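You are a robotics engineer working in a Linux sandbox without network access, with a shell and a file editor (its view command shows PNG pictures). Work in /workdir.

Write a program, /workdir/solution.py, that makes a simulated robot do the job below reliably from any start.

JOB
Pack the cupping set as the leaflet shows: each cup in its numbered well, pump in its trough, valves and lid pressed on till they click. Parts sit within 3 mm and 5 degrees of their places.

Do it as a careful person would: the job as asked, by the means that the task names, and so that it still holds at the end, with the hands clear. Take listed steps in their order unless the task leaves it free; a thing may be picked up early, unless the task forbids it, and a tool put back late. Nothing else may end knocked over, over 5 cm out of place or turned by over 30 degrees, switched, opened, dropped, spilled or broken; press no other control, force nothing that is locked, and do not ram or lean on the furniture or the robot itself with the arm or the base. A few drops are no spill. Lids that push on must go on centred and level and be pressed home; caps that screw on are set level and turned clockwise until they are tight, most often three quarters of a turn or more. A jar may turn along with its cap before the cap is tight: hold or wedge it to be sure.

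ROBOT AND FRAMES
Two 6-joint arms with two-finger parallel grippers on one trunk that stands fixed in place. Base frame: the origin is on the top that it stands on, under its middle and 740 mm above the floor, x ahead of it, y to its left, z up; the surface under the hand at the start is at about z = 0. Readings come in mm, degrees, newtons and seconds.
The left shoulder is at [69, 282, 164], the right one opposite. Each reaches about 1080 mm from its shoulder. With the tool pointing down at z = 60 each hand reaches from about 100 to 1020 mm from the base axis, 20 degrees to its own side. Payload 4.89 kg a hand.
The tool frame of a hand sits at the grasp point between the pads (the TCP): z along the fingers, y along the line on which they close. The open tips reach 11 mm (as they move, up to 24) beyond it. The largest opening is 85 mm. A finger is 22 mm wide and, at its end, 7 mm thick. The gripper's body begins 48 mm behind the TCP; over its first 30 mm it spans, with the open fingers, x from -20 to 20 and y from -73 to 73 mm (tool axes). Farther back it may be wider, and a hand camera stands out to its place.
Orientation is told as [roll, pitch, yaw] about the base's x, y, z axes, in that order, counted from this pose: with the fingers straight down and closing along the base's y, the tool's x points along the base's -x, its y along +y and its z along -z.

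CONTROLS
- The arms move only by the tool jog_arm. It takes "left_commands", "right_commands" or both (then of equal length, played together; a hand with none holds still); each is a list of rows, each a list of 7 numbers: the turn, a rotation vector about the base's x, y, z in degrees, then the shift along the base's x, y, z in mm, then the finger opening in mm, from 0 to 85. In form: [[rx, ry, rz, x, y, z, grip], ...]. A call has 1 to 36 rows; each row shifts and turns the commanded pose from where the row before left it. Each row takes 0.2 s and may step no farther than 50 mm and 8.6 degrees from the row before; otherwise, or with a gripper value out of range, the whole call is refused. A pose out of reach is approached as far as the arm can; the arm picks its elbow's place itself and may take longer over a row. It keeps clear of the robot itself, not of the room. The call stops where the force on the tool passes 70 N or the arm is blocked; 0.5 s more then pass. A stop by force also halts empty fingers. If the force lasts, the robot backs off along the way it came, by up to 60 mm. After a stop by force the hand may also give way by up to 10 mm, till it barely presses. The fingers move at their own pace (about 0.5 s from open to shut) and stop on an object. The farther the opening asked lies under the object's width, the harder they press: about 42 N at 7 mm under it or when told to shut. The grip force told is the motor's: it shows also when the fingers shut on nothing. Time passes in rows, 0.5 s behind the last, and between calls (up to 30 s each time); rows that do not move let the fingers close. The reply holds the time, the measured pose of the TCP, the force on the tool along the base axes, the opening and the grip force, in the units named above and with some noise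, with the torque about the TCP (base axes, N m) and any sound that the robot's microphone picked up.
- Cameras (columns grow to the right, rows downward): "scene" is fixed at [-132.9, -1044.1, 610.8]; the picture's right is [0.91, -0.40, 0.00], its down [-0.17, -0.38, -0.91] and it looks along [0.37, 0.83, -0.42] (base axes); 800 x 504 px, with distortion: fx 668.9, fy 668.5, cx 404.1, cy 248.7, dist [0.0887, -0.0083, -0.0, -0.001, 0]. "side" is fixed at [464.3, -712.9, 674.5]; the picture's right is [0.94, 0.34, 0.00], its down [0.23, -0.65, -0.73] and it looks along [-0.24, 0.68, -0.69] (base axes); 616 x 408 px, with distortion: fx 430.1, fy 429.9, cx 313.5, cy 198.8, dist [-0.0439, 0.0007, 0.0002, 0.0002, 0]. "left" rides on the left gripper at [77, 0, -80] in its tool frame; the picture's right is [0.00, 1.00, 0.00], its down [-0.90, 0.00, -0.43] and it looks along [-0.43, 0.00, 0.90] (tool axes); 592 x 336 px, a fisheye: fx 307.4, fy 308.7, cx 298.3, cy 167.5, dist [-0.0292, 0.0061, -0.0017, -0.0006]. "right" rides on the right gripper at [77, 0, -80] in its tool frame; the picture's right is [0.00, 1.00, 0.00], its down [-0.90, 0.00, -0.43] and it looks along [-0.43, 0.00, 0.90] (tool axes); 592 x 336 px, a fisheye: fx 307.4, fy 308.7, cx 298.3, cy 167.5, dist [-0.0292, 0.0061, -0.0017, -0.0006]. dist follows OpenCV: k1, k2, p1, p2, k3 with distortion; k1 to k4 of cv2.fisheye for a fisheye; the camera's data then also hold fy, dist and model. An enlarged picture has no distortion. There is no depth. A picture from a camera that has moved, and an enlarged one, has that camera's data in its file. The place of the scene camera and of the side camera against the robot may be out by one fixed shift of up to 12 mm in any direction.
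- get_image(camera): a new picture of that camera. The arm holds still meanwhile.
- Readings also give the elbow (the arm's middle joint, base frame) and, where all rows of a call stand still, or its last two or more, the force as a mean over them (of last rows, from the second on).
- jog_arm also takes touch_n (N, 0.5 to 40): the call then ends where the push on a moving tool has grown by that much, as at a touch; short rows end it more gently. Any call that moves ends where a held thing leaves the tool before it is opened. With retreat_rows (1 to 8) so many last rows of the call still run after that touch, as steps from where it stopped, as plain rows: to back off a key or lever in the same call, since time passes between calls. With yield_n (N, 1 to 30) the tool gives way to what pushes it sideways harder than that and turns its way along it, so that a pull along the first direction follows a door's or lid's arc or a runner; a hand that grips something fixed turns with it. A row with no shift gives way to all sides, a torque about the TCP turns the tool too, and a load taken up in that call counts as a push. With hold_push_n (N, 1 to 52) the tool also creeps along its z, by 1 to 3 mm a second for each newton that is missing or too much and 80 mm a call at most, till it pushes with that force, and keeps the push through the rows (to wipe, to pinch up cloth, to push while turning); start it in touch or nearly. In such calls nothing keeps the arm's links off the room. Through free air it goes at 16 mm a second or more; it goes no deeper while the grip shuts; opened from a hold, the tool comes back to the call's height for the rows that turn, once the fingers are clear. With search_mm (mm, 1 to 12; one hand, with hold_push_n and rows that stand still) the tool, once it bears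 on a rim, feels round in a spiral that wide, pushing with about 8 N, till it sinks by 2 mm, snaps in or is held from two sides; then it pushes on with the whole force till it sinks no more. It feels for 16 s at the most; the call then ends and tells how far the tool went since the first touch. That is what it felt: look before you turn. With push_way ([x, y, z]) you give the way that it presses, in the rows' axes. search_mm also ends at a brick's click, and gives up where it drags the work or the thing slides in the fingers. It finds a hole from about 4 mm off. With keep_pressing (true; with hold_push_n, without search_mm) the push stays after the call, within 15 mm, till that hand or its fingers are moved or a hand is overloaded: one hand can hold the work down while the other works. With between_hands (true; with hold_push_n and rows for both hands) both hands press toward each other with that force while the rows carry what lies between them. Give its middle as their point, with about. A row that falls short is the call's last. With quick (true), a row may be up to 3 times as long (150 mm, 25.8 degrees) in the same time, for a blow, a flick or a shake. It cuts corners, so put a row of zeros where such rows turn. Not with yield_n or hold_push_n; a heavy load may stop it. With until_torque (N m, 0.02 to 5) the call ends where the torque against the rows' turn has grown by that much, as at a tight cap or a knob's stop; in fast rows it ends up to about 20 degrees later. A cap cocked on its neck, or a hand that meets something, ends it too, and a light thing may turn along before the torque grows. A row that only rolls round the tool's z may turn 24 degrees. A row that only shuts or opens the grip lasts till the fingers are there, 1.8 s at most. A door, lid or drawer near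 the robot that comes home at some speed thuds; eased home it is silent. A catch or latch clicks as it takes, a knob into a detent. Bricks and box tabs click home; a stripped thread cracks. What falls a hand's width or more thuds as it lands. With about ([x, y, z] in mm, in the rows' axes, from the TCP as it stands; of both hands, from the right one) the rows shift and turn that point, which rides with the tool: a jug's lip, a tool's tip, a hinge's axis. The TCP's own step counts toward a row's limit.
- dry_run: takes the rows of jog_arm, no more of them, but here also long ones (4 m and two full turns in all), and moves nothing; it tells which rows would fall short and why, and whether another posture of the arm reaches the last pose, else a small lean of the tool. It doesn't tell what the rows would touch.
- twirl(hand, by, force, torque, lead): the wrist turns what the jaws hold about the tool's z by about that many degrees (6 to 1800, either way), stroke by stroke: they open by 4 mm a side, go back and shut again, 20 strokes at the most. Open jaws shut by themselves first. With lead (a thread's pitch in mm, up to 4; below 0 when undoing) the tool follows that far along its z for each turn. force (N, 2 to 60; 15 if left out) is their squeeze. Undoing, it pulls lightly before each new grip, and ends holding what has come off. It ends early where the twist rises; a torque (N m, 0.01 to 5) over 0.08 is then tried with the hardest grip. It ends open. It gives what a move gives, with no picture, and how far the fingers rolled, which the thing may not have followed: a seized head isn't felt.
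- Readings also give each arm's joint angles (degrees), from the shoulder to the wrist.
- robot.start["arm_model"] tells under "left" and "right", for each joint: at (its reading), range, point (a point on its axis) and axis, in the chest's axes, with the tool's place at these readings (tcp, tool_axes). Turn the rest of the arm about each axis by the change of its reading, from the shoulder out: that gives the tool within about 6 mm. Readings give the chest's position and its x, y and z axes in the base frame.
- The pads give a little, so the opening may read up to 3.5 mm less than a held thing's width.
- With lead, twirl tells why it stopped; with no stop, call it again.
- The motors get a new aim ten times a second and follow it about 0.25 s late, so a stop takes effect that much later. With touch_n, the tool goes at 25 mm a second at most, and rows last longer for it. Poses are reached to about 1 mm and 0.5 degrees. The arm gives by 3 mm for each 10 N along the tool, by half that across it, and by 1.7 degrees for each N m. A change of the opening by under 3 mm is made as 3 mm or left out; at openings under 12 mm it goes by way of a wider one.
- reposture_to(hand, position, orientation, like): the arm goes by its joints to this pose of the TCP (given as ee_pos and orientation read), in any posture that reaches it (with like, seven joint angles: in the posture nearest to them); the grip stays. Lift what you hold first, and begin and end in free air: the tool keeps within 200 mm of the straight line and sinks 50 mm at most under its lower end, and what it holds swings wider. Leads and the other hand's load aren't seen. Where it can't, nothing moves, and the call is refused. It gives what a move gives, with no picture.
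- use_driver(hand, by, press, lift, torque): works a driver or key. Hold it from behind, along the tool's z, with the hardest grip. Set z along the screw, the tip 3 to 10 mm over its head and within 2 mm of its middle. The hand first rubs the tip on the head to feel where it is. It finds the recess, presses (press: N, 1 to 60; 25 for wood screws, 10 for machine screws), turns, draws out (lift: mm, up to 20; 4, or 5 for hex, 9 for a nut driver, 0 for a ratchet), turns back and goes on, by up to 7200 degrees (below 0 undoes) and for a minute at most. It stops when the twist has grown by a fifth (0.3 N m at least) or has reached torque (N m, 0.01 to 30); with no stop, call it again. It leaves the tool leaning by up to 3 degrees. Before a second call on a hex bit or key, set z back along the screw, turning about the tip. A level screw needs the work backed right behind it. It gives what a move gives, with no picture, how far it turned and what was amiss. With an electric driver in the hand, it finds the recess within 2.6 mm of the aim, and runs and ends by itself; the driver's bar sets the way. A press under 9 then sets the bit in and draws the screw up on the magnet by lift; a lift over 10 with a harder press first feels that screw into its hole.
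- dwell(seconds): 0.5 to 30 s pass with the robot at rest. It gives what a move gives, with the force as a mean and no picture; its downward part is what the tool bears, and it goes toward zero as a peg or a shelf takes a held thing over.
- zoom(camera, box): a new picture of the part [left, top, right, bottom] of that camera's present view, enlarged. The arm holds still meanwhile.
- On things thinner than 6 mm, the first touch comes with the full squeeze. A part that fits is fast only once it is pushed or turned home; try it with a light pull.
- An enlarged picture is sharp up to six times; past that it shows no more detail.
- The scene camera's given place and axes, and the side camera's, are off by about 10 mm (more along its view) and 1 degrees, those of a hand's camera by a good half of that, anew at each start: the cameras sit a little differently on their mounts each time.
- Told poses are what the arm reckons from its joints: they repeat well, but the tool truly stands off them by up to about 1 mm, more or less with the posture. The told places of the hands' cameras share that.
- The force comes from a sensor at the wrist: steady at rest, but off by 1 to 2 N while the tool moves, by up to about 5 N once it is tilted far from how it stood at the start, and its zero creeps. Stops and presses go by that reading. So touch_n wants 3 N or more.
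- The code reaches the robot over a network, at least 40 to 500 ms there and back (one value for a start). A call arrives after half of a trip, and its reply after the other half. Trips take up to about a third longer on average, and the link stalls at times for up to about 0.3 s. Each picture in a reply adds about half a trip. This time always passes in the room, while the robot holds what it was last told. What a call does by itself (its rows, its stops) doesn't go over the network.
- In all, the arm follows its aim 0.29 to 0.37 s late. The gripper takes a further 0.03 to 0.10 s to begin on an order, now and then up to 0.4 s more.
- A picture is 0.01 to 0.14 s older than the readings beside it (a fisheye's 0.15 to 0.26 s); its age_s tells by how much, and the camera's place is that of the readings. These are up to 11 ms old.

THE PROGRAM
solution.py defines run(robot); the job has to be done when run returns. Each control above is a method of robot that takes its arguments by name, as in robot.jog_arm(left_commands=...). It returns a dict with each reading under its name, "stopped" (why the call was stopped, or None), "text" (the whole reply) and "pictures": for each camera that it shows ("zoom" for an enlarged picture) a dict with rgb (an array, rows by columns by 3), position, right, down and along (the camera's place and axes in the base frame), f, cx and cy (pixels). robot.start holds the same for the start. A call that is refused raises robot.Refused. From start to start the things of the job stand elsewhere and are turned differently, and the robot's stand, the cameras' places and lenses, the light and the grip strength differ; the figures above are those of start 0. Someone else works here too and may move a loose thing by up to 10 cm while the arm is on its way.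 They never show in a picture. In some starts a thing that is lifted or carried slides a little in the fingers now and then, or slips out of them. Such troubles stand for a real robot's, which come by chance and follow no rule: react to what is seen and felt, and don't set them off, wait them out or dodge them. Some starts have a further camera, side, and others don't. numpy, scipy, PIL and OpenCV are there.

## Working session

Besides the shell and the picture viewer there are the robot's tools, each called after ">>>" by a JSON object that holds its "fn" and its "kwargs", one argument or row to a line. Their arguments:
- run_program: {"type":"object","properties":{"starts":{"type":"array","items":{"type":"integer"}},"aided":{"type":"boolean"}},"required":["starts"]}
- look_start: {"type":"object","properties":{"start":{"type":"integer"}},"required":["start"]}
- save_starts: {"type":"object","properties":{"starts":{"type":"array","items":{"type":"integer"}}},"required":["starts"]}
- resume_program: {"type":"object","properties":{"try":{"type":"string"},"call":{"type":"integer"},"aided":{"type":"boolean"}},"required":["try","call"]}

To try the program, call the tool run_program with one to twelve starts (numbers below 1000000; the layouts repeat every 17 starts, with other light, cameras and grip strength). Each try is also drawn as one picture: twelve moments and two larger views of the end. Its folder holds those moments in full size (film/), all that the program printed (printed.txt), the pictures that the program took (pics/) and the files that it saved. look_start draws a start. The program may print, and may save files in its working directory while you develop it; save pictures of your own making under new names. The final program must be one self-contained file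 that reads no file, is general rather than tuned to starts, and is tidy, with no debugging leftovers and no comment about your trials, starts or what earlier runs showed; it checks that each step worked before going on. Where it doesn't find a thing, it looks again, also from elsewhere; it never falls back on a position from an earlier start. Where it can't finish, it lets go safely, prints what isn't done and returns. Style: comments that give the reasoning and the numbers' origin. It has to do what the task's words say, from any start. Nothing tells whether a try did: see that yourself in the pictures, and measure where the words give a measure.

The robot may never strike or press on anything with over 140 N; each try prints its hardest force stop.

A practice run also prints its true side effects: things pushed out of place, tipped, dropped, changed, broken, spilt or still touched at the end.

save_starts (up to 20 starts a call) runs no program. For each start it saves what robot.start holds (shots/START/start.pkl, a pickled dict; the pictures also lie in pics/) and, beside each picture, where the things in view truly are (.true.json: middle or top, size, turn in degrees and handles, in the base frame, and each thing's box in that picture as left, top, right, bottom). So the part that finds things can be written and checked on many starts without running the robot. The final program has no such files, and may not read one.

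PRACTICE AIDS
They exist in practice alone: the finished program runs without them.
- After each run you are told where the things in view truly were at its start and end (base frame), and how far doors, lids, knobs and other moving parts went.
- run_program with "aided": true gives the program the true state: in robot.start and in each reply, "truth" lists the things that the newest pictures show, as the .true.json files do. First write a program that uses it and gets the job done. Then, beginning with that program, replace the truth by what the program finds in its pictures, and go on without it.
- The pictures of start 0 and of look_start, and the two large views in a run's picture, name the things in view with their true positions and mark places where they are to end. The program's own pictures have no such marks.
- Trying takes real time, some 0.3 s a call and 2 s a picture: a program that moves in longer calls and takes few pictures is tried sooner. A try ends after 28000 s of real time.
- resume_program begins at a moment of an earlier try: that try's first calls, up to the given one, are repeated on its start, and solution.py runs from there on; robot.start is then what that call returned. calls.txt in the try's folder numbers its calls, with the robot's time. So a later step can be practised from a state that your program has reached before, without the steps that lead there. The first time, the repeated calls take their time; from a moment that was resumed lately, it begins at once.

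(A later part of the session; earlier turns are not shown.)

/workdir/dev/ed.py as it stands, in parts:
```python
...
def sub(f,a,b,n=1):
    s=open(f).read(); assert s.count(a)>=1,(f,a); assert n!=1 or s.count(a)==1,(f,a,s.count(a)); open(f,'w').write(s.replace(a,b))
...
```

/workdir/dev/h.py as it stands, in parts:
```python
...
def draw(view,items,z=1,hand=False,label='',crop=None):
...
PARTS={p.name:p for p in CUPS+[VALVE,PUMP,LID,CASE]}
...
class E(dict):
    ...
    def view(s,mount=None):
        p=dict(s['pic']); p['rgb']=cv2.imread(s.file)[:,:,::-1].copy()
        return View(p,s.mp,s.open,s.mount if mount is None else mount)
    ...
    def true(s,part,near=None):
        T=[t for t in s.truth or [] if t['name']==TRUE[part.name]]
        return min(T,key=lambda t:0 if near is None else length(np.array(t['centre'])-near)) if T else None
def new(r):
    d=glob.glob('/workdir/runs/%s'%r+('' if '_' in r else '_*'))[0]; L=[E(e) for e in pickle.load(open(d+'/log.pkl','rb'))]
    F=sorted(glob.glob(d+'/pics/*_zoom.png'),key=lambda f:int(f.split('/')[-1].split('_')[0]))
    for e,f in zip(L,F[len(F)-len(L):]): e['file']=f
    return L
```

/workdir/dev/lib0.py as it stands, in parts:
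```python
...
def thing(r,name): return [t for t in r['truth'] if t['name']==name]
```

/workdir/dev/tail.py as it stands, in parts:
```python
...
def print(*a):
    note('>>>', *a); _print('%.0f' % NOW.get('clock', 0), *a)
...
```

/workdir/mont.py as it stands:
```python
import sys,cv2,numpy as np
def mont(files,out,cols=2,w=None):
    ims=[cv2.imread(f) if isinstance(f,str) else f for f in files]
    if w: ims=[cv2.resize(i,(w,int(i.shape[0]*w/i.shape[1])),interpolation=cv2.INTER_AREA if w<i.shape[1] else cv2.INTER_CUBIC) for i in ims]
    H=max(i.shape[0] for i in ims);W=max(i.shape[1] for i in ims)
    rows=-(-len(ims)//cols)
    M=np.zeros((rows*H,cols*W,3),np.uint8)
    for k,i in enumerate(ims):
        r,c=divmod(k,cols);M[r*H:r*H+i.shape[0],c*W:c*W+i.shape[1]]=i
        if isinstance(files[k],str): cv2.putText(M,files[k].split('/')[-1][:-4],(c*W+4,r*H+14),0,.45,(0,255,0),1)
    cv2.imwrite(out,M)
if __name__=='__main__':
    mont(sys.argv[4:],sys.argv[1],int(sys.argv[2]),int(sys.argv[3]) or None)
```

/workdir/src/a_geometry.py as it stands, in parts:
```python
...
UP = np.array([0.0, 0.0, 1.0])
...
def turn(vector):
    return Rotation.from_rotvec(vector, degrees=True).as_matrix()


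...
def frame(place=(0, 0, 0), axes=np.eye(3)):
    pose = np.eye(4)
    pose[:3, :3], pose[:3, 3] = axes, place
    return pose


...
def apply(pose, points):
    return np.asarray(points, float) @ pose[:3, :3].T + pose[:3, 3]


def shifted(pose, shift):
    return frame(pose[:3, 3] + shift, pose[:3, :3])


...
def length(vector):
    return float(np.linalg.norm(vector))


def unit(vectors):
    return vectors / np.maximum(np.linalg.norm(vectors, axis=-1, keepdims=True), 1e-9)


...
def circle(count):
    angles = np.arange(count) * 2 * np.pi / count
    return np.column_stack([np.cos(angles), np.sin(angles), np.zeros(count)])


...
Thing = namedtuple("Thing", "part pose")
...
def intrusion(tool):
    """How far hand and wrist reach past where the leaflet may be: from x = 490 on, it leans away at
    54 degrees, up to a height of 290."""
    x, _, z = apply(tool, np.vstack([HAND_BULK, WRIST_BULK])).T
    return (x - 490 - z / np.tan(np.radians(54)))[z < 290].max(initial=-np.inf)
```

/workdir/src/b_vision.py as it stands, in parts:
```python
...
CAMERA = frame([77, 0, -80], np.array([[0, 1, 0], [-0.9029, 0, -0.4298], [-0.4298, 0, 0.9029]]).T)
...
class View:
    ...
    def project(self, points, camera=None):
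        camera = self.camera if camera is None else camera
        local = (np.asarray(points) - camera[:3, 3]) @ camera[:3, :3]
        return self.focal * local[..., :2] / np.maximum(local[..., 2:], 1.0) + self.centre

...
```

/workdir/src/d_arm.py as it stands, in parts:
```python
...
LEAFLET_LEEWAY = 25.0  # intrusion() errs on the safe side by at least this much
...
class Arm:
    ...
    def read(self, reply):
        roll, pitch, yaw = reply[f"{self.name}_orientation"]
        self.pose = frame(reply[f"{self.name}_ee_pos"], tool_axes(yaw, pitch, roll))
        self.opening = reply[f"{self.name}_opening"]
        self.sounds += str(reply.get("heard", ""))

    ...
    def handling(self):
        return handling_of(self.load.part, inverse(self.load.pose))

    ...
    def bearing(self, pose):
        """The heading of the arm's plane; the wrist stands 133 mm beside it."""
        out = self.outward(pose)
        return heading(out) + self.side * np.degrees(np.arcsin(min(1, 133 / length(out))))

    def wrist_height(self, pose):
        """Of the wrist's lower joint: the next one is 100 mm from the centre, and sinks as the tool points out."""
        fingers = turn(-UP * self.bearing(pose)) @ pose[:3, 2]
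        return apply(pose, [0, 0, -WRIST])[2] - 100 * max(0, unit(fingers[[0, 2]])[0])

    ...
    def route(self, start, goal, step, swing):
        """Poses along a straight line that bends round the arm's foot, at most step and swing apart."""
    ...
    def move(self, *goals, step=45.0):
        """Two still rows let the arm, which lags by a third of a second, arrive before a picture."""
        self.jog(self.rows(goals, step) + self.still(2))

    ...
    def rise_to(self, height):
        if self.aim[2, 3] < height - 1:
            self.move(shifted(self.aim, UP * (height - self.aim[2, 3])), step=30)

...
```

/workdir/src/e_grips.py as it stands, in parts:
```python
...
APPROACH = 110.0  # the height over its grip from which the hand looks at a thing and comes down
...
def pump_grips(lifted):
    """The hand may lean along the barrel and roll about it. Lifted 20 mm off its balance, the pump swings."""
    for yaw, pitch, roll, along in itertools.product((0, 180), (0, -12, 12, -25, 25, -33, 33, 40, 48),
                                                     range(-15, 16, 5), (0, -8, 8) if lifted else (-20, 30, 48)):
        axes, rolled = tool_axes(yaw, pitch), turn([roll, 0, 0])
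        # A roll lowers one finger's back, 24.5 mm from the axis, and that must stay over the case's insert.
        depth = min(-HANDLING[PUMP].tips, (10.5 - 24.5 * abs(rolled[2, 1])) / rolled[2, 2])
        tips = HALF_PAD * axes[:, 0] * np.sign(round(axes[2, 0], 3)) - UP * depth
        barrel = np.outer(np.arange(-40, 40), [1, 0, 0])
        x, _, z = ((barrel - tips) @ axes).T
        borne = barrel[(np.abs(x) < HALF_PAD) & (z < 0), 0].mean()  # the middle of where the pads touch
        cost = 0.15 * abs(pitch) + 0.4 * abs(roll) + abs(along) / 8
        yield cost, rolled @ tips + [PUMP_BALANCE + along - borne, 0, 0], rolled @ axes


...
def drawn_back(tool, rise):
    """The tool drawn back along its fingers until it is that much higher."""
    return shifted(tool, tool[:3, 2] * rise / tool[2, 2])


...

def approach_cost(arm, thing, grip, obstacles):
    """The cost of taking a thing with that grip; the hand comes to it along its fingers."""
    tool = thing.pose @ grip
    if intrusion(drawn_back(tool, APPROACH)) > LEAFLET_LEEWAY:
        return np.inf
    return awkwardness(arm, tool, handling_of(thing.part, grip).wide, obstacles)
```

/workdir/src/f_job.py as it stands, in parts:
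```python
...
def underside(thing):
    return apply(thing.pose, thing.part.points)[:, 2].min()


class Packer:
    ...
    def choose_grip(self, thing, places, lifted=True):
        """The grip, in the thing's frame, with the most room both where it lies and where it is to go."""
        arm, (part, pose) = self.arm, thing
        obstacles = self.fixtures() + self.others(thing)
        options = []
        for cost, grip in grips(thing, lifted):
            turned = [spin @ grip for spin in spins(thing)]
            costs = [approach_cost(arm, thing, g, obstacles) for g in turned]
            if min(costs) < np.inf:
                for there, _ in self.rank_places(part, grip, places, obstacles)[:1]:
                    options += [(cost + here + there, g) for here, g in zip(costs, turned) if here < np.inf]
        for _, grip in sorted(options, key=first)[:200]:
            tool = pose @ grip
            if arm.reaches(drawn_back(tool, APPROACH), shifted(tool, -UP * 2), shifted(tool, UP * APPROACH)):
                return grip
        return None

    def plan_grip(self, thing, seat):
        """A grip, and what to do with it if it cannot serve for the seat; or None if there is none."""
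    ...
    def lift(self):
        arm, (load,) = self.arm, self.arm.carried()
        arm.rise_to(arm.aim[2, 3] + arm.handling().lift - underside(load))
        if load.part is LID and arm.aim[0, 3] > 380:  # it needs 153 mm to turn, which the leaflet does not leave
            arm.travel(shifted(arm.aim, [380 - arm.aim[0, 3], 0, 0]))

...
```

```bash
cd /workdir && sed -n 100,128p runs/035_start18/calls.txt | cut -c1-220; echo; sed -n 100,120p runs/035_start36/calls.txt | cut -c1-220; cat dev/tail.py
```

```text
100 132.4 s jog_arm
101 132.6 s zoom
102 134.4 s jog_arm
103 137.0 s jog_arm
104 138.2 s jog_arm
105 140.1 s jog_arm
106 142.6 s jog_arm
107 144.5 s jog_arm
108 146.2 s jog_arm
109 146.8 s dry_run
110 148.8 s jog_arm
111 149.1 s dry_run
112 151.0 s jog_arm
113 151.3 s zoom
114 158.1 s jog_arm
115 159.4 s jog_arm
116 159.7 s zoom
117 161.5 s jog_arm
118 164.1 s jog_arm
119 165.2 s jog_arm
120 167.1 s jog_arm
121 169.9 s jog_arm
122 170.2 s dry_run
123 173.1 s jog_arm
124 173.4 s zoom
125 181.5 s jog_arm
126 183.4 s jog_arm
127 185.2 s jog_arm
128 187.5 s jog_arm

100 118.1 s jog_arm
101 118.6 s dry_run
102 120.0 s jog_arm
103 120.1 s dry_run
104 121.6 s jog_arm
105 121.7 s zoom
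106 127.0 s jog_arm
107 128.1 s jog_arm
108 128.2 s zoom
109 129.5 s jog_arm
110 131.6 s jog_arm
111 132.5 s jog_arm
112 134.1 s jog_arm
113 136.6 s jog_arm
114 136.6 s dry_run
115 139.7 s jog_arm
116 139.8 s zoom
117 144.9 s jog_arm
118 146.6 s jog_arm
119 148.0 s jog_arm
120 149.7 s jog_arm


# ======== development logging (not part of the final program)
import pickle, traceback, time as _time
np.set_printoptions(suppress=True, precision=1, linewidth=200)
LOG, NOW, EVENTS = [], {}, []
def note(*a):
    EVENTS.append('%6.1f ' % NOW.get('clock', 0) + ' '.join(str(x) for x in a))
_print = print
def print(*a):
    note('>>>', *a); _print('%.0f' % NOW.get('clock', 0), *a)
def sh(p): return np.r_[p[:3, 3], heading(p[:3, 0]), tilt(p)]
class Spy:
    def __init__(s, robot): s.r = robot; s.start = robot.start; s.Refused = robot.Refused; s.n = 0
    def __getattr__(s, name):
        def call(**k):
            reply = getattr(s.r, name)(**k); s.n += 1
            NOW['clock'] = reply.get('clock', NOW.get('clock', 0)); NOW['reply'] = reply
            if name == 'dry_run':
                if 'every row' not in reply['text']: note('dry', reply['text'][:200].replace('\n', ' '))
            elif reply.get('heard') or (reply['stopped'] and 'as was asked' not in reply['stopped']): note('#%d' % s.n, name, reply['stopped'], reply.get('heard'))
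            NOW['call'] = s.n
            return reply
        return call
def truth_of(part, near):
    key = {'cup 1': 'largest suction cup', 'cup 2': 'large suction cup', 'cup 3': 'middle suction cup', 'cup 4': 'small suction cup', 'cup 5': 'smallest suction cup',
           'valve': 'yellow valve', 'pump': 'hand suction pump', 'lid': 'cupping case lid', 'case': 'cupping case'}[part.name]
    T = [t for t in NOW.get('truth') or [] if t['name'] == key]
    return min(T, key=lambda t: length(np.array(t['centre']) - near)) if T else None
def vs(part, pose):
    m = apply(pose, part.middle); t = truth_of(part, m)
    return '' if t is None else 'err %s yaw %.1f/%.0f tilt %.1f/%.0f' % (m - t['centre'], heading(pose[:2, 0]), t['yaw'], tilt(pose), t['tilt'])
def inhand(load, tool):
    t = truth_of(load.part, apply(tool @ load.pose, load.part.middle))
    return '' if t is None else 'moved %s' % (apply(inverse(tool), t['centre']) - NOW['held'])
_look = Arm.look
def look(self, *a, **k):
    v = _look(self, *a, **k); r = NOW['reply']; NOW['truth'] = r.get('truth')
    pic = dict(r['pictures']['zoom']); pic['rgb'] = None
    tag = [f.name for f in traceback.extract_stack()[:-1] if not f.name.startswith(('w_', 'call'))][-2:]
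    P = NOW['packer']; 
    LOG.append(dict(tag='/'.join(tag), hand=self.name, mp=self.pose[:3, 3], open=self.opening, pic=pic, truth=r.get('truth'), mount=self.mount, call=NOW['call'], clock=NOW['clock'],
                    load=self.load and (self.load.part.name, self.load.pose), case=P.case, packed=[s.name for s in P.packed], tray=P.tray[1] and P.tray[1][0].pose, loose=[(t.part.name, t.pose) for t in P.loose]))
    note('pic', len(LOG) - 1, '#%d' % NOW['call'], LOG[-1]['tag'], sh(self.pose @ frame(axes=DOWN)))
    return v
Arm.look = look
_fit = fit
def fit(*a, **k):
    r = _fit(*a, **k); NOW['support'] = max(r[0], NOW.get('support', 0)); NOW['last'] = r; return r
def spy(cls, name, after):
    f = getattr(cls, name)
    def w_(self, *a, **k):
        NOW['support'] = 0; r = f(self, *a, **k); t = after(self, r, *a)
        if t is not None: note('  ', name, t)
        return r
    setattr(cls, name, w_)
S = lambda: 's%.2f' % NOW['support']
spy(Packer, 'see_case', lambda s, r, *a: f'{S()} {sh(s.case)} {vs(CASE, s.case)}')
spy(Packer, 'see_load', lambda s, r, v: f'{S()} {s.arm.load.pose[:3, 3]} pitch {np.degrees(np.arctan2(s.arm.load.pose[0, 2], -s.arm.load.pose[2, 2])):.1f} {vs(s.arm.load.part, v.tool @ s.arm.load.pose)} {inhand(s.arm.load, v.tool)}')
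spy(Packer, 'see_nipple', lambda s, r, *a: f'{S()} {r}')
spy(Packer, 'sits', lambda s, r, seat, v: f'{r} s{NOW["last"][0]:.2f} {(NOW["last"][1] - s.case @ seat.pose)[:3, 3]} {vs(seat.part, NOW["last"][1])}')
spy(Packer, 'see_loose', lambda s, r, *a: ' '.join('%s(%.0f,%.0f)' % (t.part.name[0] + t.part.name[4:5].strip('e'), *middle_of(t)[:2]) for t in s.loose))
spy(Packer, 'calibrate_camera', lambda s, r: f'{s.arm.mount.round(2).tolist()} {sh(s.case)} {vs(CASE, s.case)}')
spy(Packer, 'grasp', lambda s, r, t, *a: NOW.update(held=apply(s.arm.load.pose, t.part.middle)) or f'{t.part.name} open {s.arm.opening} held {s.arm.load.pose[:3, 3]}')
spy(Packer, 'reach_round', lambda s, r, t, *a: f'{S()} {vs(t.part, r[0])} tool {sh(r[1] @ frame(axes=DOWN))}')
spy(Packer, 'study', lambda s, r, t: f'{S()} ' + (f'{middle_of(r)} {vs(r.part, r.pose)}' if r else 'None'))
spy(Packer, 'see_tray', lambda s, r, v: f'{s.tray[0]:.2f} {s.tray[1] and sh(s.tray[1][0].pose)}')
spy(Packer, 'park', lambda s, r, a: f'{a.name} {a.pose[:3, 3]} {NOW["reply"].get(a.name + "_joint angles")}')
spy(Arm, 'settle', lambda s, r, g, p, l: f'{apply(s.pose, p) - apply(g, p)} {turn_vector(s.pose @ inverse(g))}')
spy(Arm, 'feel_to', lambda s, r, *a: r and f'touch z {(s.pose @ s.load.pose)[2, 3] if s.load else s.pose[2, 3] - fingertip(s.opening):.1f}' or None)
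_jog = Arm.jog
def jog(self, rows, **o):
    want = self.aim
    for row in rows: want = nudged(want, np.roll(row[:6], 3))
    try: return _jog(self, rows, **o)
    finally:
        off = length((want - self.pose)[:3, 3])
        if off > 5 and not o: note('   astray %.1f' % off, sh(want @ frame(axes=DOWN)))
Arm.jog = jog
_init = Packer.__init__
def init(self, robot): _init(self, robot); NOW['packer'] = self
Packer.__init__ = init
_run = run
def run(robot):
    try: _run(Spy(robot))
    except Exception: print(traceback.format_exc())
    finally:
        pickle.dump(LOG, open('log.pkl', 'wb')); open('events.txt', 'w').write('\n'.join(EVENTS) + '\n')
```

View /workdir/runs/035_start18/film.png

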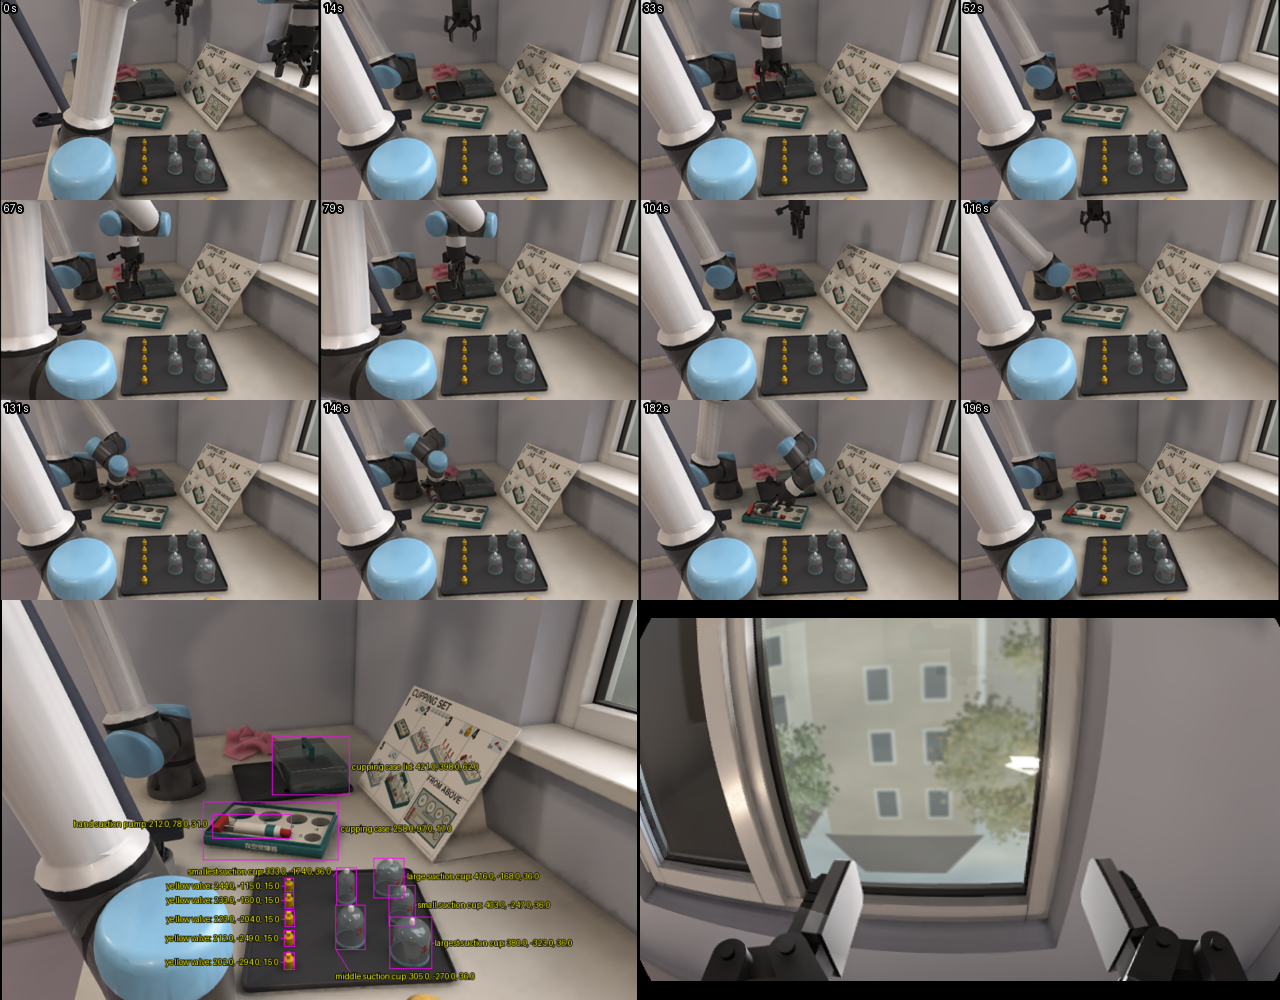

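```bash
cd /workdir && cat > solution.py <<'E'
import numpy as np
def run(robot):
    def st(tag, r):
        t=[t for t in robot.get_image(camera='left')['truth'] if 'pump' in t['name']]
        print(tag, r['clock'], r['left_ee_pos'], r['left_opening'], r['left_grip_force'], r['left_force'], r['left_wrist_torque'], t and (t[0]['centre'], t[0]['tilt'], t[0]['foot_top_z']))
    r=robot.dwell(seconds=1); st('start', r)
    for dz in (5,10,15,30,30,50):
        r=robot.jog_arm(left_commands=[[0,0,0,0,0,dz/2,18]]*2+[[0,0,0,0,0,0,18]]*3); st(dz,r)
    for i in range(3):
        r=robot.dwell(seconds=5); st('dwell',r)
E
```

```text
(no output)
```

>>> {"fn": "resume_program", "kwargs": {
  "try": "035_start18",
  "call": 120,
  "aided": true
}}

```text
start 18: the program ran to its end; ended at 203 s after 20 calls; force stops 0; side effects: cup pump is still touched; picture: runs/036_start18/film.png
truly, at the start (base frame, mm): cupping case middle [258.0, 98.0, 17.0], turned -30.0 degrees; largest suction cup middle [380.0, -323.0, 36.0], turned -103.0 degrees; large suction cup middle [416.0, -168.0, 36.0], turned -103.0 degrees; middle suction cup middle [305.0, -270.0, 36.0], turned -103.0 degrees; small suction cup middle [403.0, -247.0, 36.0], turned -103.0 degrees; smallest suction cup middle [333.0, -174.0, 36.0], turned -103.0 degrees; hand suction pump middle [184.0, 371.0, 14.0], turned -87.0 degrees; yellow valve middle [244.0, -115.0, 15.0], turned 77.0 degrees; yellow valve middle [233.0, -160.0, 15.0], turned 77.0 degrees; yellow valve middle [223.0, -204.0, 15.0], turned 77.0 degrees; yellow valve middle [212.0, -249.0, 15.0], turned 77.0 degrees; yellow valve middle [202.0, -294.0, 15.0], turned 77.0 degrees; cupping case lid middle [421.0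, 398.0, 62.0], turned -91.0 degrees; black pump tray middle [366.0, 399.0, 7.0], turned -91.0 degrees; cupping set leaflet middle [634.0, 98.0, 133.0], turned -90.0 degrees; black cupping tray middle [306.0, -224.0, 6.0], turned -103.0 degrees
truly, at the end (base frame, mm): cupping case middle [258.0, 98.0, 17.0], turned -30.0 degrees; largest suction cup middle [380.0, -323.0, 36.0], turned -103.0 degrees; large suction cup middle [416.0, -168.0, 36.0], turned -103.0 degrees; middle suction cup middle [305.0, -270.0, 36.0], turned -103.0 degrees; small suction cup middle [403.0, -247.0, 36.0], turned -103.0 degrees; smallest suction cup middle [333.0, -174.0, 36.0], turned -103.0 degrees; hand suction pump middle [185.0, 340.0, 150.0], turned -87.0 degrees; yellow valve middle [244.0, -115.0, 15.0], turned 77.0 degrees; yellow valve middle [233.0, -160.0, 15.0], turned 77.0 degrees; yellow valve middle [223.0, -204.0, 15.0], turned 77.0 degrees; yellow valve middle [212.0, -249.0, 15.0], turned 77.0 degrees; yellow valve middle [202.0, -294.0, 15.0], turned 77.0 degrees; cupping case lid middle [421.0, 398.0, 62.0], turned -91.0 degrees; black pump tray middle [366.0, 399.0, 7.0], turned -91.0 degrees; pink towel middle [310.0, 731.0, 17.0], its own corners [[334.0, 745.0, 3.0], [239.0, 817.0, 4.0], [253.0, 590.0, 3.0], [443.0, 663.0, 5.0]], 43% lying open
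start 168.9 [184.2, 339.5, 29.7] 27.5 20.9 [0.3, -0.7, 1.2] [0.04, 0.04, 0.07] ([185.0, 342.0, 14.0], 0, [0.0, 28.0])
5 171.3 [184.1, 339.6, 34.3] 27.5 21.1 [0.1, -0.4, -0.6] [0.0, 0.02, 0.02] ([184.0, 342.0, 18.0], 0, [5.0, 32.0])
10 173.7 [184.2, 339.0, 43.9] 27.5 21.3 [0.6, -1.7, -3.8] [-0.21, -0.05, 0.05] ([184.0, 342.0, 29.0], 6, [6.0, 52.0])
15 176.2 [184.2, 340.1, 58.3] 27.5 21.5 [-0.7, 0.7, -3.8] [-0.09, -0.02, 0.04] ([184.0, 343.0, 46.0], 20, [4.0, 88.0])
30 178.6 [185.4, 339.5, 88.5] 28.1 22.3 [5.3, 0.3, -8.7] [-0.36, -0.46, -0.33] ([186.0, 341.0, 72.0], 38, [10.0, 134.0])
30 181.0 [184.9, 339.4, 119.3] 27.5 21.8 [0.7, -1.2, -1.1] [0.02, 0.01, 0.01] ([185.0, 340.0, 100.0], 48, [32.0, 167.0])
50 183.3 [184.4, 339.6, 169.9] 27.3 20.2 [0.4, -0.5, -1.4] [0.1, 0.07, 0.05] ([185.0, 340.0, 150.0], 50, [81.0, 218.0])
dwell 189.6 [184.4, 339.6, 169.9] 27.3 20.1 [0.4, -0.6, -1.3] [0.11, 0.06, 0.04] ([185.0, 340.0, 150.0], 50, [81.0, 218.0])
dwell 195.8 [184.4, 339.6, 169.9] 27.3 19.8 [0.2, -0.6, -1.2] [0.1, 0.04, 0.02] ([185.0, 340.0, 150.0], 50, [81.0, 218.0])
dwell 202.0 [184.4, 339.6, 169.9] 27.3 20.2 [0.5, -0.5, -1.3] [0.09, 0.07, 0.06] ([185.0, 340.0, 150.0], 50, [81.0, 218.0])
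```

```bash
cd /workdir && cat > dev/t22.py <<'E'
exec(open('/workdir/dev/h.py').read())
L=new('035_start18'); ims=[]
for i in (13,14,16,17):
    e=L[i]; v=e.view(); im=draw(v,[],label=e.tag)
    for r,z,c in ((75,0,(0,255,0)),(97,0,(0,0,255)),(97,33,(255,0,0))):
        for u in v.project(circle(90)*r+[60,420,z]): cv2.circle(im,tuple(int(x) for x in np.clip(u,-999,2999)),1,c,-1)
    ims.append(im)
cv2.imwrite('/workdir/view/a.png',np.vstack([np.hstack(ims[:2]),np.hstack(ims[2:])]))
E
python3 dev/t22.py; python3 - <<'E'
import pickle
s=pickle.load(open('/workdir/shots/1/start.pkl','rb'))
print(s['arm_model']['left'])
E
```

```text
{'at': [-17.94, 0.15, 0.0, 102.3, 102.44, 89.99, -17.9], 'range': [[-170.0, 170.0], [-95.0, 112.0], [0.0, 0.0], [2.0, 164.0], [-66.0, 273.0], [-170.0, 170.0], [-175.0, 175.0]], 'point': [[60.0, 420.0, 0.0], [102.5, 288.7, 0.0], [102.5, 288.7, 0.0], [63.2, 413.7, 425.0], [427.4, 531.6, 340.5], [466.5, 410.7, 340.5], [561.6, 441.5, 240.5]], 'axis': [[0.0, 0.0, -1.0], [-0.308, 0.9514, 0.0], [0.0, 0.0, 0.0], [-0.308, 0.9514, 0.0], [0.308, -0.9514, 0.0], [0.9514, 0.308, -0.0001], [0.0001, 0.0002, 1.0]], 'slides': [False, False, False, False, False, False, False], 'tcp': [561.6, 441.5, 98.5], 'tool_axes': [[-1.0, -0.0006, 0.0001], [-0.0006, 1.0, -0.0002], [-0.0001, -0.0002, -1.0]]}
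```

View /workdir/view/a.png

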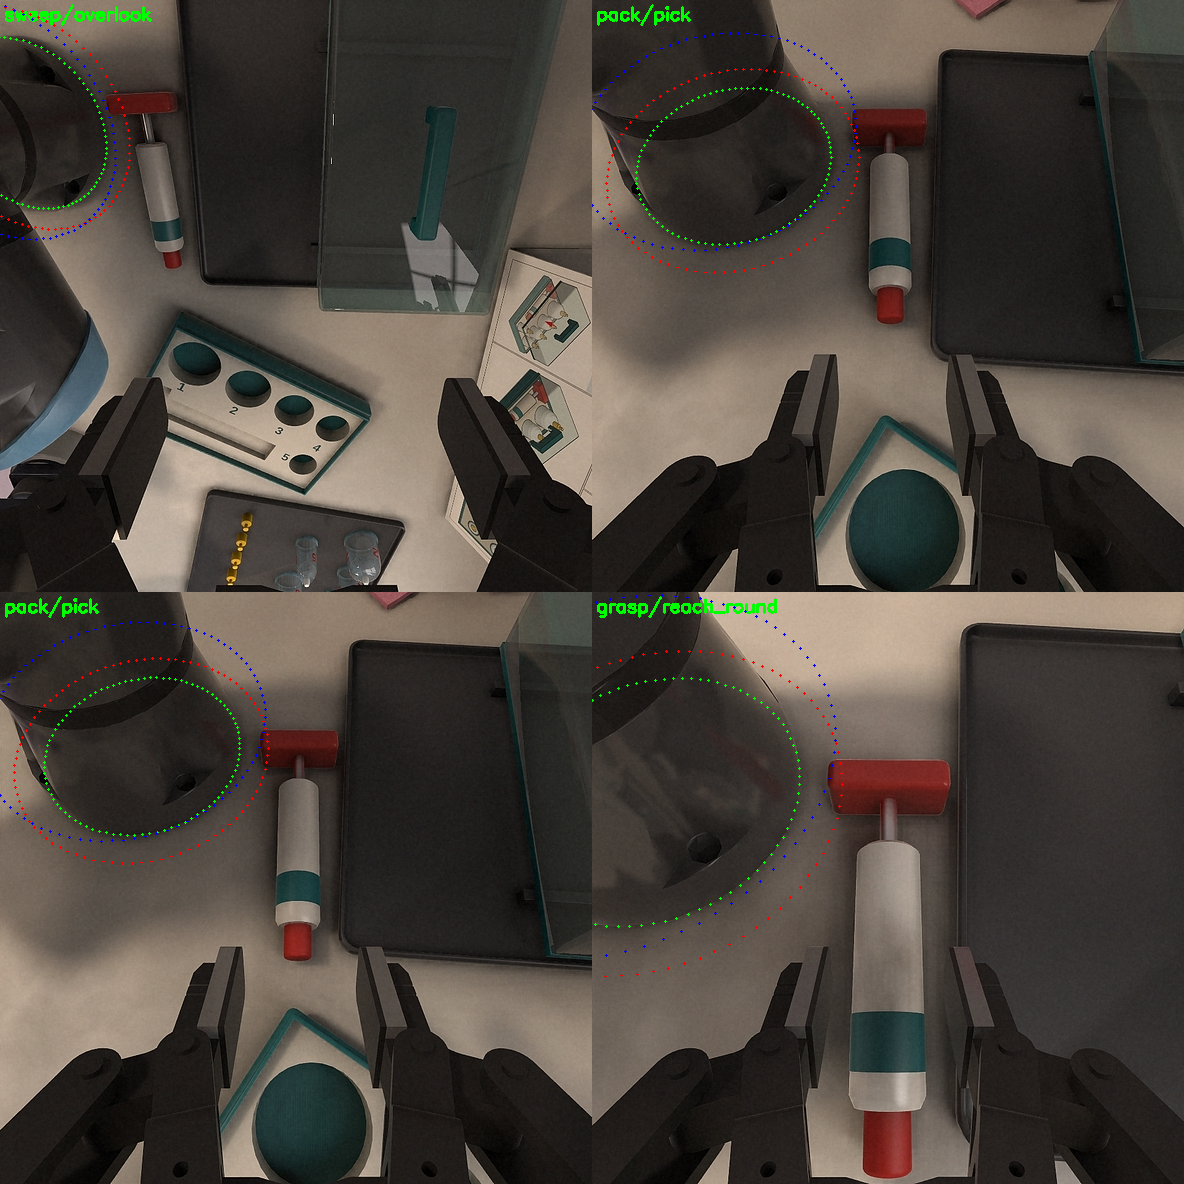

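```bash
cd /workdir && cat > solution.py <<'E'
import numpy as np
def run(robot):
    G=18
    def mv(d,step=20,**o):
        n=max(1,int(np.ceil(np.linalg.norm(d)/step)))
        return robot.jog_arm(left_commands=[[0,0,0,*[round(x/n,1) for x in d],G]]*n+([] if o else [[0,0,0,0,0,0,G]]*2),**o)
    def st(tag, r):
        t=[t for t in robot.get_image(camera='left')['truth'] if 'pump' in t['name']]
        print(tag, r['stopped'] and 'touch', r['left_ee_pos'], r['left_force'], r['left_wrist_torque'], t and (t[0]['centre'], t[0]['tilt'], t[0]['yaw']), r['left_joint angles'][:2])
    r=mv([15,0,4]); st('a',r)
    r=mv([10,0,12]); st('b',r)
    r=mv([20,0,4]); st('c',r)
    for dz in (0,20,25,25,30,40,40):
        r=mv([0,0,dz]); x=r['left_ee_pos'][0]
        r=mv([-60,0,0],3,touch_n=3); st('probe',r)
        r=mv([x-r['left_ee_pos'][0],0,0])
E
```

```text
(no output)
```

>>> {"fn": "resume_program", "kwargs": {
  "try": "035_start18",
  "call": 120,
  "aided": true
}}

```text
start 18: the program ran to its end; ended at 233 s after 34 calls; force stops 0; side effects: cup pump is still touched; picture: runs/037_start18/film.png
truly, at the start (base frame, mm): cupping case middle [258.0, 98.0, 17.0], turned -30.0 degrees; largest suction cup middle [380.0, -323.0, 36.0], turned -103.0 degrees; large suction cup middle [416.0, -168.0, 36.0], turned -103.0 degrees; middle suction cup middle [305.0, -270.0, 36.0], turned -103.0 degrees; small suction cup middle [403.0, -247.0, 36.0], turned -103.0 degrees; smallest suction cup middle [333.0, -174.0, 36.0], turned -103.0 degrees; hand suction pump middle [184.0, 371.0, 14.0], turned -87.0 degrees; yellow valve middle [244.0, -115.0, 15.0], turned 77.0 degrees; yellow valve middle [233.0, -160.0, 15.0], turned 77.0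 degrees; yellow valve middle [223.0, -204.0, 15.0], turned 77.0 degrees; yellow valve middle [212.0, -249.0, 15.0], turned 77.0 degrees; yellow valve middle [202.0, -294.0, 15.0], turned 77.0 degrees; cupping case lid middle [421.0, 398.0, 62.0], turned -91.0 degrees; black pump tray middle [366.0, 399.0, 7.0], turned -91.0 degrees; cupping set leaflet middle [634.0, 98.0, 133.0], turned -90.0 degrees; black cupping tray middle [306.0, -224.0, 6.0], turned -103.0 degrees
truly, at the end (base frame, mm): cupping case middle [258.0, 98.0, 17.0], turned -30.0 degrees; largest suction cup middle [380.0, -323.0, 36.0], turned -103.0 degrees; large suction cup middle [416.0, -168.0, 36.0], turned -103.0 degrees; middle suction cup middle [305.0, -270.0, 36.0], turned -103.0 degrees; small suction cup middle [403.0, -247.0, 36.0], turned -103.0 degrees; smallest suction cup middle [333.0, -174.0, 36.0], turned -103.0 degrees; hand suction pump middle [230.0, 342.0, 214.0], turned -86.0 degrees; yellow valve middle [244.0, -115.0, 15.0], turned 77.0 degrees; yellow valve middle [233.0, -160.0, 15.0], turned 77.0 degrees; yellow valve middle [223.0, -204.0, 15.0], turned 77.0 degrees; yellow valve middle [212.0, -249.0, 15.0], turned 77.0 degrees; yellow valve middle [202.0, -294.0, 15.0], turned 77.0 degrees; cupping case lid middle [436.0, 398.0, 62.0], turned -92.0 degrees; black pump tray middle [381.0, 399.0, 7.0], turned -92.0 degrees
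a None [199.8, 339.6, 33.3] [-0.8, -0.8, -0.9] [0.06, 0.07, 0.11] ([200.0, 342.0, 17.0], 0, -87.0) [33.6, -2.1]
b None [209.4, 339.5, 45.0] [0.1, 0.0, -0.4] [-0.06, 0.02, 0.03] ([210.0, 342.0, 29.0], 0, -87.0) [32.5, -4.0]
c None [229.7, 339.5, 49.6] [0.0, -0.5, -0.3] [-0.04, 0.01, 0.0] ([230.0, 342.0, 34.0], 0, -87.0) [30.3, -2.9]
probe touch [189.7, 338.7, 49.3] [-0.4, -1.9, -0.1] [-0.02, 0.04, 0.15] ([190.0, 341.0, 33.0], 0, -87.0) [34.8, -6.7]
probe touch [189.6, 338.5, 69.9] [-1.3, -4.7, -0.4] [-0.08, 0.13, 0.41] ([190.0, 341.0, 54.0], 0, -87.0) [34.7, -11.1]
probe touch [190.8, 337.9, 95.0] [-2.7, -5.8, -0.3] [-0.14, 0.07, 0.37] ([191.0, 340.0, 79.0], 0, -86.0) [34.5, -15.5]
probe None [172.2, 339.6, 119.0] [0.7, -0.2, -0.3] [-0.02, 0.08, 0.09] ([173.0, 342.0, 103.0], 0, -86.0) [37.1, -21.2]
probe None [171.3, 339.5, 149.2] [0.4, -0.4, -0.4] [-0.01, 0.05, 0.05] ([172.0, 342.0, 133.0], 0, -86.0) [37.3, -24.7]
probe None [170.2, 339.6, 189.2] [0.6, -0.5, -0.1] [-0.02, 0.07, 0.07] ([170.0, 342.0, 174.0], 0, -86.0) [37.4, -28.1]
probe None [170.2, 339.5, 229.3] [0.2, -0.2, -0.5] [0.0, 0.03, 0.03] ([171.0, 342.0, 214.0], 0, -86.0) [37.4, -30.1]
```

```bash
cd /workdir && cat > dev/t23.py <<'E'
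exec(open('/workdir/dev/h.py').read())
import os
class FA(Arm):
    def __init__(s,name): s.name=name; s.side=1 if name=='left' else -1; s.foot=np.array([60.,420*s.side])
def dists(arm,tool,load):
    P=apply(tool@load.pose,load.part.points); b=np.radians(arm.bearing(tool)); n=arm.side*np.array([np.sin(b),-np.cos(b)])
    Q=P[:,:2]-arm.foot
    return np.linalg.norm(Q,axis=1).min(), np.linalg.norm(Q-138*n,axis=1).min()
rows=[]
for d in sorted(glob.glob('/workdir/runs/0[23]*_start*')):
    if not os.path.exists(d+'/log.pkl'): continue
    try: L=[E(e) for e in pickle.load(open(d+'/log.pkl','rb'))]
    except Exception as ex: continue
    prev=None
    for i,e in enumerate(L):
        ld=e.load
        nm=ld[0] if ld and isinstance(ld[0],str) else None
        if nm and prev!=nm and 'reach_round' in L[i-1].tag and e.tag=='pack/insert':
            part=PARTS[nm]; arm=FA(e.hand); load=Thing(part,ld[1])
            def tool(e):
                p=e['pic']; return frame(e.mp,np.column_stack([p[k] for k in ('right','down','along')])@CAMERA[:3,:3].T)
            a,b=tool(L[i-1]),tool(e)
            a=drawn_back(a,-30); a=shifted(a,UP*(b[2,3]-a[2,3]))
            D=np.array([dists(arm,p,load) for p in [a]+arm.route(a,b,20,5)])
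            t=e.true(part,b[:3,3])
            rows.append((D[:,1].min(),os.path.basename(d),e.hand,nm,'lift foot %.0f sh %.0f'%tuple(D[0]),'route foot %.0f sh %.0f'%tuple(D.min(0)),'tilt',t and t.get('tilt')))
        prev=nm
for r in sorted(rows,key=lambda r:r[0])[:45]: print(*r[1:])
E
python3 dev/t23.py
```

```text
035_start36 left pump lift foot 194 sh 65 route foot 194 sh 65 tilt 55
027_start36 left pump lift foot 201 sh 70 route foot 201 sh 70 tilt 15
032_start2 left pump lift foot 142 sh 101 route foot 142 sh 98 tilt 179
029_start5 right valve lift foot 171 sh 120 route foot 171 sh 120 tilt 0
029_start9 right valve lift foot 169 sh 126 route foot 169 sh 126 tilt 0
028_start20 left pump lift foot 195 sh 136 route foot 186 sh 126 tilt 0
023_start20 left pump lift foot 196 sh 136 route foot 188 sh 127 tilt 0
033_start18 left pump lift foot 92 sh 153 route foot 83 sh 134 tilt 59
027_start35 left pump lift foot 92 sh 154 route foot 83 sh 134 tilt 42
029_start5 right valve lift foot 150 sh 135 route foot 150 sh 135 tilt 0
028_start20 left lid lift foot 302 sh 247 route foot 173 sh 138 tilt 0
027_start46 right valve lift foot 161 sh 142 route foot 161 sh 142 tilt 0
027_start46 right valve lift foot 177 sh 143 route foot 177 sh 143 tilt 0
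023_start20 left lid lift foot 303 sh 248 route foot 177 sh 146 tilt 1
031_start18 left lid lift foot 191 sh 176 route foot 190 sh 152 tilt 0
027_start46 right valve lift foot 157 sh 154 route foot 157 sh 154 tilt 0
033_start18 left lid lift foot 303 sh 237 route foot 175 sh 155 tilt 0
027_start46 right valve lift foot 203 sh 156 route foot 203 sh 156 tilt 0
027_start35 left lid lift foot 305 sh 237 route foot 176 sh 156 tilt 1
031_start12 right valve lift foot 202 sh 157 route foot 202 sh 157 tilt 0
029_start5 right valve lift foot 175 sh 157 route foot 175 sh 157 tilt 0
027_start33 right valve lift foot 217 sh 157 route foot 217 sh 157 tilt 0
033_start14 right valve lift foot 193 sh 166 route foot 193 sh 158 tilt 1
033_start31 right valve lift foot 193 sh 167 route foot 193 sh 159 tilt 0
032_start31 right pump lift foot 191 sh 163 route foot 191 sh 159 tilt 180
033_start33 right valve lift foot 159 sh 163 route foot 159 sh 163 tilt 0
031_start12 left pump lift foot 126 sh 163 route foot 126 sh 163 tilt 1
035_start18 left pump lift foot 92 sh 191 route foot 91 sh 163 tilt 47
033_start10 right valve lift foot 180 sh 163 route foot 180 sh 163 tilt 0
027_start46 left pump lift foot 126 sh 164 route foot 126 sh 164 tilt 1
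032_start31 right pump lift foot 194 sh 192 route foot 191 sh 165 tilt 180
032_start31 right pump lift foot 194 sh 192 route foot 191 sh 166 tilt 180
027_start30 right valve lift foot 156 sh 166 route foot 156 sh 166 tilt 0
033_start10 right valve lift foot 183 sh 167 route foot 183 sh 166 tilt 0
023_start18 right valve lift foot 182 sh 167 route foot 182 sh 167 tilt 0
027_start35 right valve lift foot 183 sh 168 route foot 183 sh 168 tilt 0
027_start35 right valve lift foot 220 sh 169 route foot 220 sh 169 tilt 1
033_start27 right valve lift foot 186 sh 171 route foot 186 sh 171 tilt 0
023_start18 right valve lift foot 222 sh 171 route foot 222 sh 171 tilt 0
033_start31 right valve lift foot 202 sh 184 route foot 202 sh 171 tilt 0
027_start32 right valve lift foot 221 sh 171 route foot 221 sh 171 tilt 1
033_start14 right valve lift foot 203 sh 185 route foot 203 sh 172 tilt 1
033_start10 right valve lift foot 186 sh 172 route foot 186 sh 172 tilt 1
028_start36 left lid lift foot 289 sh 209 route foot 256 sh 173 tilt 0
027_start36 left lid lift foot 289 sh 209 route foot 256 sh 174 tilt 0
```

```bash
cd /workdir && cat dev/ed.py && cat dev/t13.py && cat > dev/p1.py <<'E'
exec(open('/workdir/dev/ed.py').read())
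sub(D,'''    def wrist_height(self, pose):''','''    def shoulder(self, pose):
        """Where the shoulder is, seen from above: 138 mm beside the foot, square to the arm's plane."""
        return self.foot + turn(UP * self.bearing(pose))[:2, 1] * -138 * self.side

    def wrist_height(self, pose):''')
sub(E,'''def approach_cost(arm, thing, grip, obstacles):
    """The cost of taking a thing with that grip; the hand comes to it along its fingers."""
    tool = thing.pose @ grip
    if intrusion(drawn_back(tool, APPROACH)) > LEAFLET_LEEWAY:
        return np.inf
''','''def way_from(spot, thing):
    """From a spot on the table to the thing's nearest point, seen from above."""
    ways = apply(thing.pose, thing.part.points)[:, :2] - spot
    return ways[np.linalg.norm(ways, axis=1).argmin()]


def approach_cost(arm, thing, grip, obstacles, lifted=True):
    """The cost of taking a thing with that grip; the hand comes to it along its fingers."""
    tool = thing.pose @ grip
    if intrusion(drawn_back(tool, APPROACH)) > LEAFLET_LEEWAY:
        return np.inf
    # The robot keeps its hand clear of itself, but not its load; the shoulder is up to 95 mm in radius.
    if lifted and length(way_from(arm.shoulder(tool), thing)) < 100:
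        return np.inf
''')
sub(F,'costs = [approach_cost(arm, thing, g, obstacles) for g in turned]','costs = [approach_cost(arm, thing, g, obstacles, lifted) for g in turned]')
sub(F,'''        arm.rise_to(arm.aim[2, 3] + arm.handling().lift - underside(load))
''','''        height = arm.aim[2, 3] + arm.handling().lift - underside(load)
        out = way_from(arm.foot, load)
        if length(out) < 115:  # just above a lying pump's height, the arm's foot reaches out to 100 mm
            arm.move(shifted(arm.aim, np.r_[unit(out), 1] * (130 - length(out))), step=5)
        arm.rise_to(height)
''')
sub(E,'Lifted 20 mm off its balance, the pump swings.','To be lifted, the pump is held near its balance.')
E
python3 dev/p1.py && grep -n "To be lifted" src/e_grips.py | awk '{print length($0)}'
```

```text
A,B,C,D,E,F=['/workdir/src/'+x for x in ('a_geometry.py','b_vision.py','c_finding.py','d_arm.py','e_grips.py','f_job.py')]
def sub(f,a,b,n=1):
    s=open(f).read(); assert s.count(a)>=1,(f,a); assert n!=1 or s.count(a)==1,(f,a,s.count(a)); open(f,'w').write(s.replace(a,b))
def between(f,a,b,new):
    s=open(f).read(); i=s.index(a); j=s.index(b,i) if b else len(s); open(f,'w').write(s[:i]+new+s[j:])
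exec(open('/workdir/dev/t12.py').read().split("if __name__")[0])
from multiprocessing import Pool
SEATS=sum(STEPS,[])
class R:
    class Refused(Exception): pass
    def dry_run(s,**k): return {'text':'every row is in reach'}
def one(n):
    L=layout(n); case,pump,lid=things(n); P=Packer.__new__(Packer); P.case=case; P.packed=[]; out=[]
    P.tray=(1,[Thing(RIM,level((*t['centre'][:2],0),t['yaw'])) for t in L.get('black cupping tray',[])[:1]])
    loose=[Thing(c,level((*L[TRUE[c.name]][0]['centre'][:2],4))) for c in CUPS if TRUE[c.name] in L]+[Thing(VALVE,level((*v['centre'][:2],4))) for v in L.get('yellow valve',[])]+[Thing(PUMP,pump),Thing(LID,lid)]
    P.loose=loose; P.vacated=[]
    for seat in SEATS:
        arm=P.arm=FA('right' if seat.part in ROUND else 'left'); arm.robot=R(); arm.grip=85
        T=[t for t in P.loose if t.part is seat.part]
        if not T: out.append('?'); P.packed.append(seat); continue
        thing=min(T,key=lambda t:length(middle_of(t)-case[:3,3]))
        g,serves=P.plan_grip(thing,seat)
        if g is None: out.append(seat.name+':NONE')
        else:
            tool=thing.pose@g; s='%.0f'%tilt(tool@frame(axes=DOWN))
            if seat.part is PUMP:
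                e=Rotation.from_matrix(g[:3,:3]@DOWN).as_euler('xyz',degrees=True); s='pump%s along %.0f'%(e.round(),apply(g,UP*fingertip(28))[0])
            out.append(s+('' if serves else '!')+('(i%.0f)'%intrusion(tool) if intrusion(tool)>-20 else ''))
        P.loose=P.others(thing); P.packed.append(seat); P.vacated.append(thing)
    return '%d '%n+' '.join(out)
with Pool(2) as p:
    for s in p.map(one,range(17)): print(s)
115
```

```bash
cd /workdir && python3 - <<'E'
s=open('dev/t13.py').read()
s=s.replace("        g,serves=P.plan_grip(thing,seat)\n","        g,detour=P.plan_grip(thing,seat) or (None,None); serves=detour is None\n")
s=s.replace("('' if serves else '!')","('' if serves else '!'+str(getattr(detour,'args','putback')))")
open('dev/t13.py','w').write(s)
E
time python3 dev/t13.py
```

```text
0 0 0 10 0 0 0 0 10 20 30 pump[  0. -33.   0.] along -1 0
1 0 0 0 0 0 0 0 10 20 20 pump[ 0. 48.  0.] along -7 0
2 0 0 0 0 0 0 0 0 0 10 pump[  22.   46. -164.] along 9!putback 0
3 0 0 0 0 0 0 0 0 0 0 pump[  0.  12. 180.] along -6 0
4 0 0 0 0 0 0 0 10 20 30 pump[  0.  12. 180.] along -6 0
5 0 0 0 0 0 0 0 10 20 30 pump[ 0. 25.  0.] along -2 0
6 0 0 0 0 0 0 10 10 20 30 pump[  0. -33.   0.] along -1 0
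7 0 0 0 0 0 0 10 20 20 30 pump[ 0. 48.  0.] along -7 0
8 0 0 10 0 0 0 10 20 30 30 pump[  0.  25. 180.] along -4 0
9 0 0 0 0 0 0 0 10 20 30 pump[ 0. 25.  0.] along -10 0
10 0 0 0 0 0 10 20 20 20 20 pump[0. 0. 0.] along -7 0
11 0 0 10 0 0 0 10 20 30 30 pump[ 0. 33.  0.] along -13 0
12 0 0 10 0 0 20 30 30 30 30 pump[ 0. 25.  0.] along -10 0
13 0 0 10 0 0 0 10 10 20 30 pump[ 0. 40.  0.] along -14 0
14 0 0 0 0 0 10 20 20 20 20 pump[  0. -12. 180.] along -8 0
15 0 0 0 0 0 10 10 20 30 30 pump[  0.   0. 180.] along 1 0
16 0 0 10 0 0 10 20 20 30 30 pump[ 0. 25.  0.] along -2 0
real	2m2.757s
user	3m52.838s
sys	0m0.098s
```

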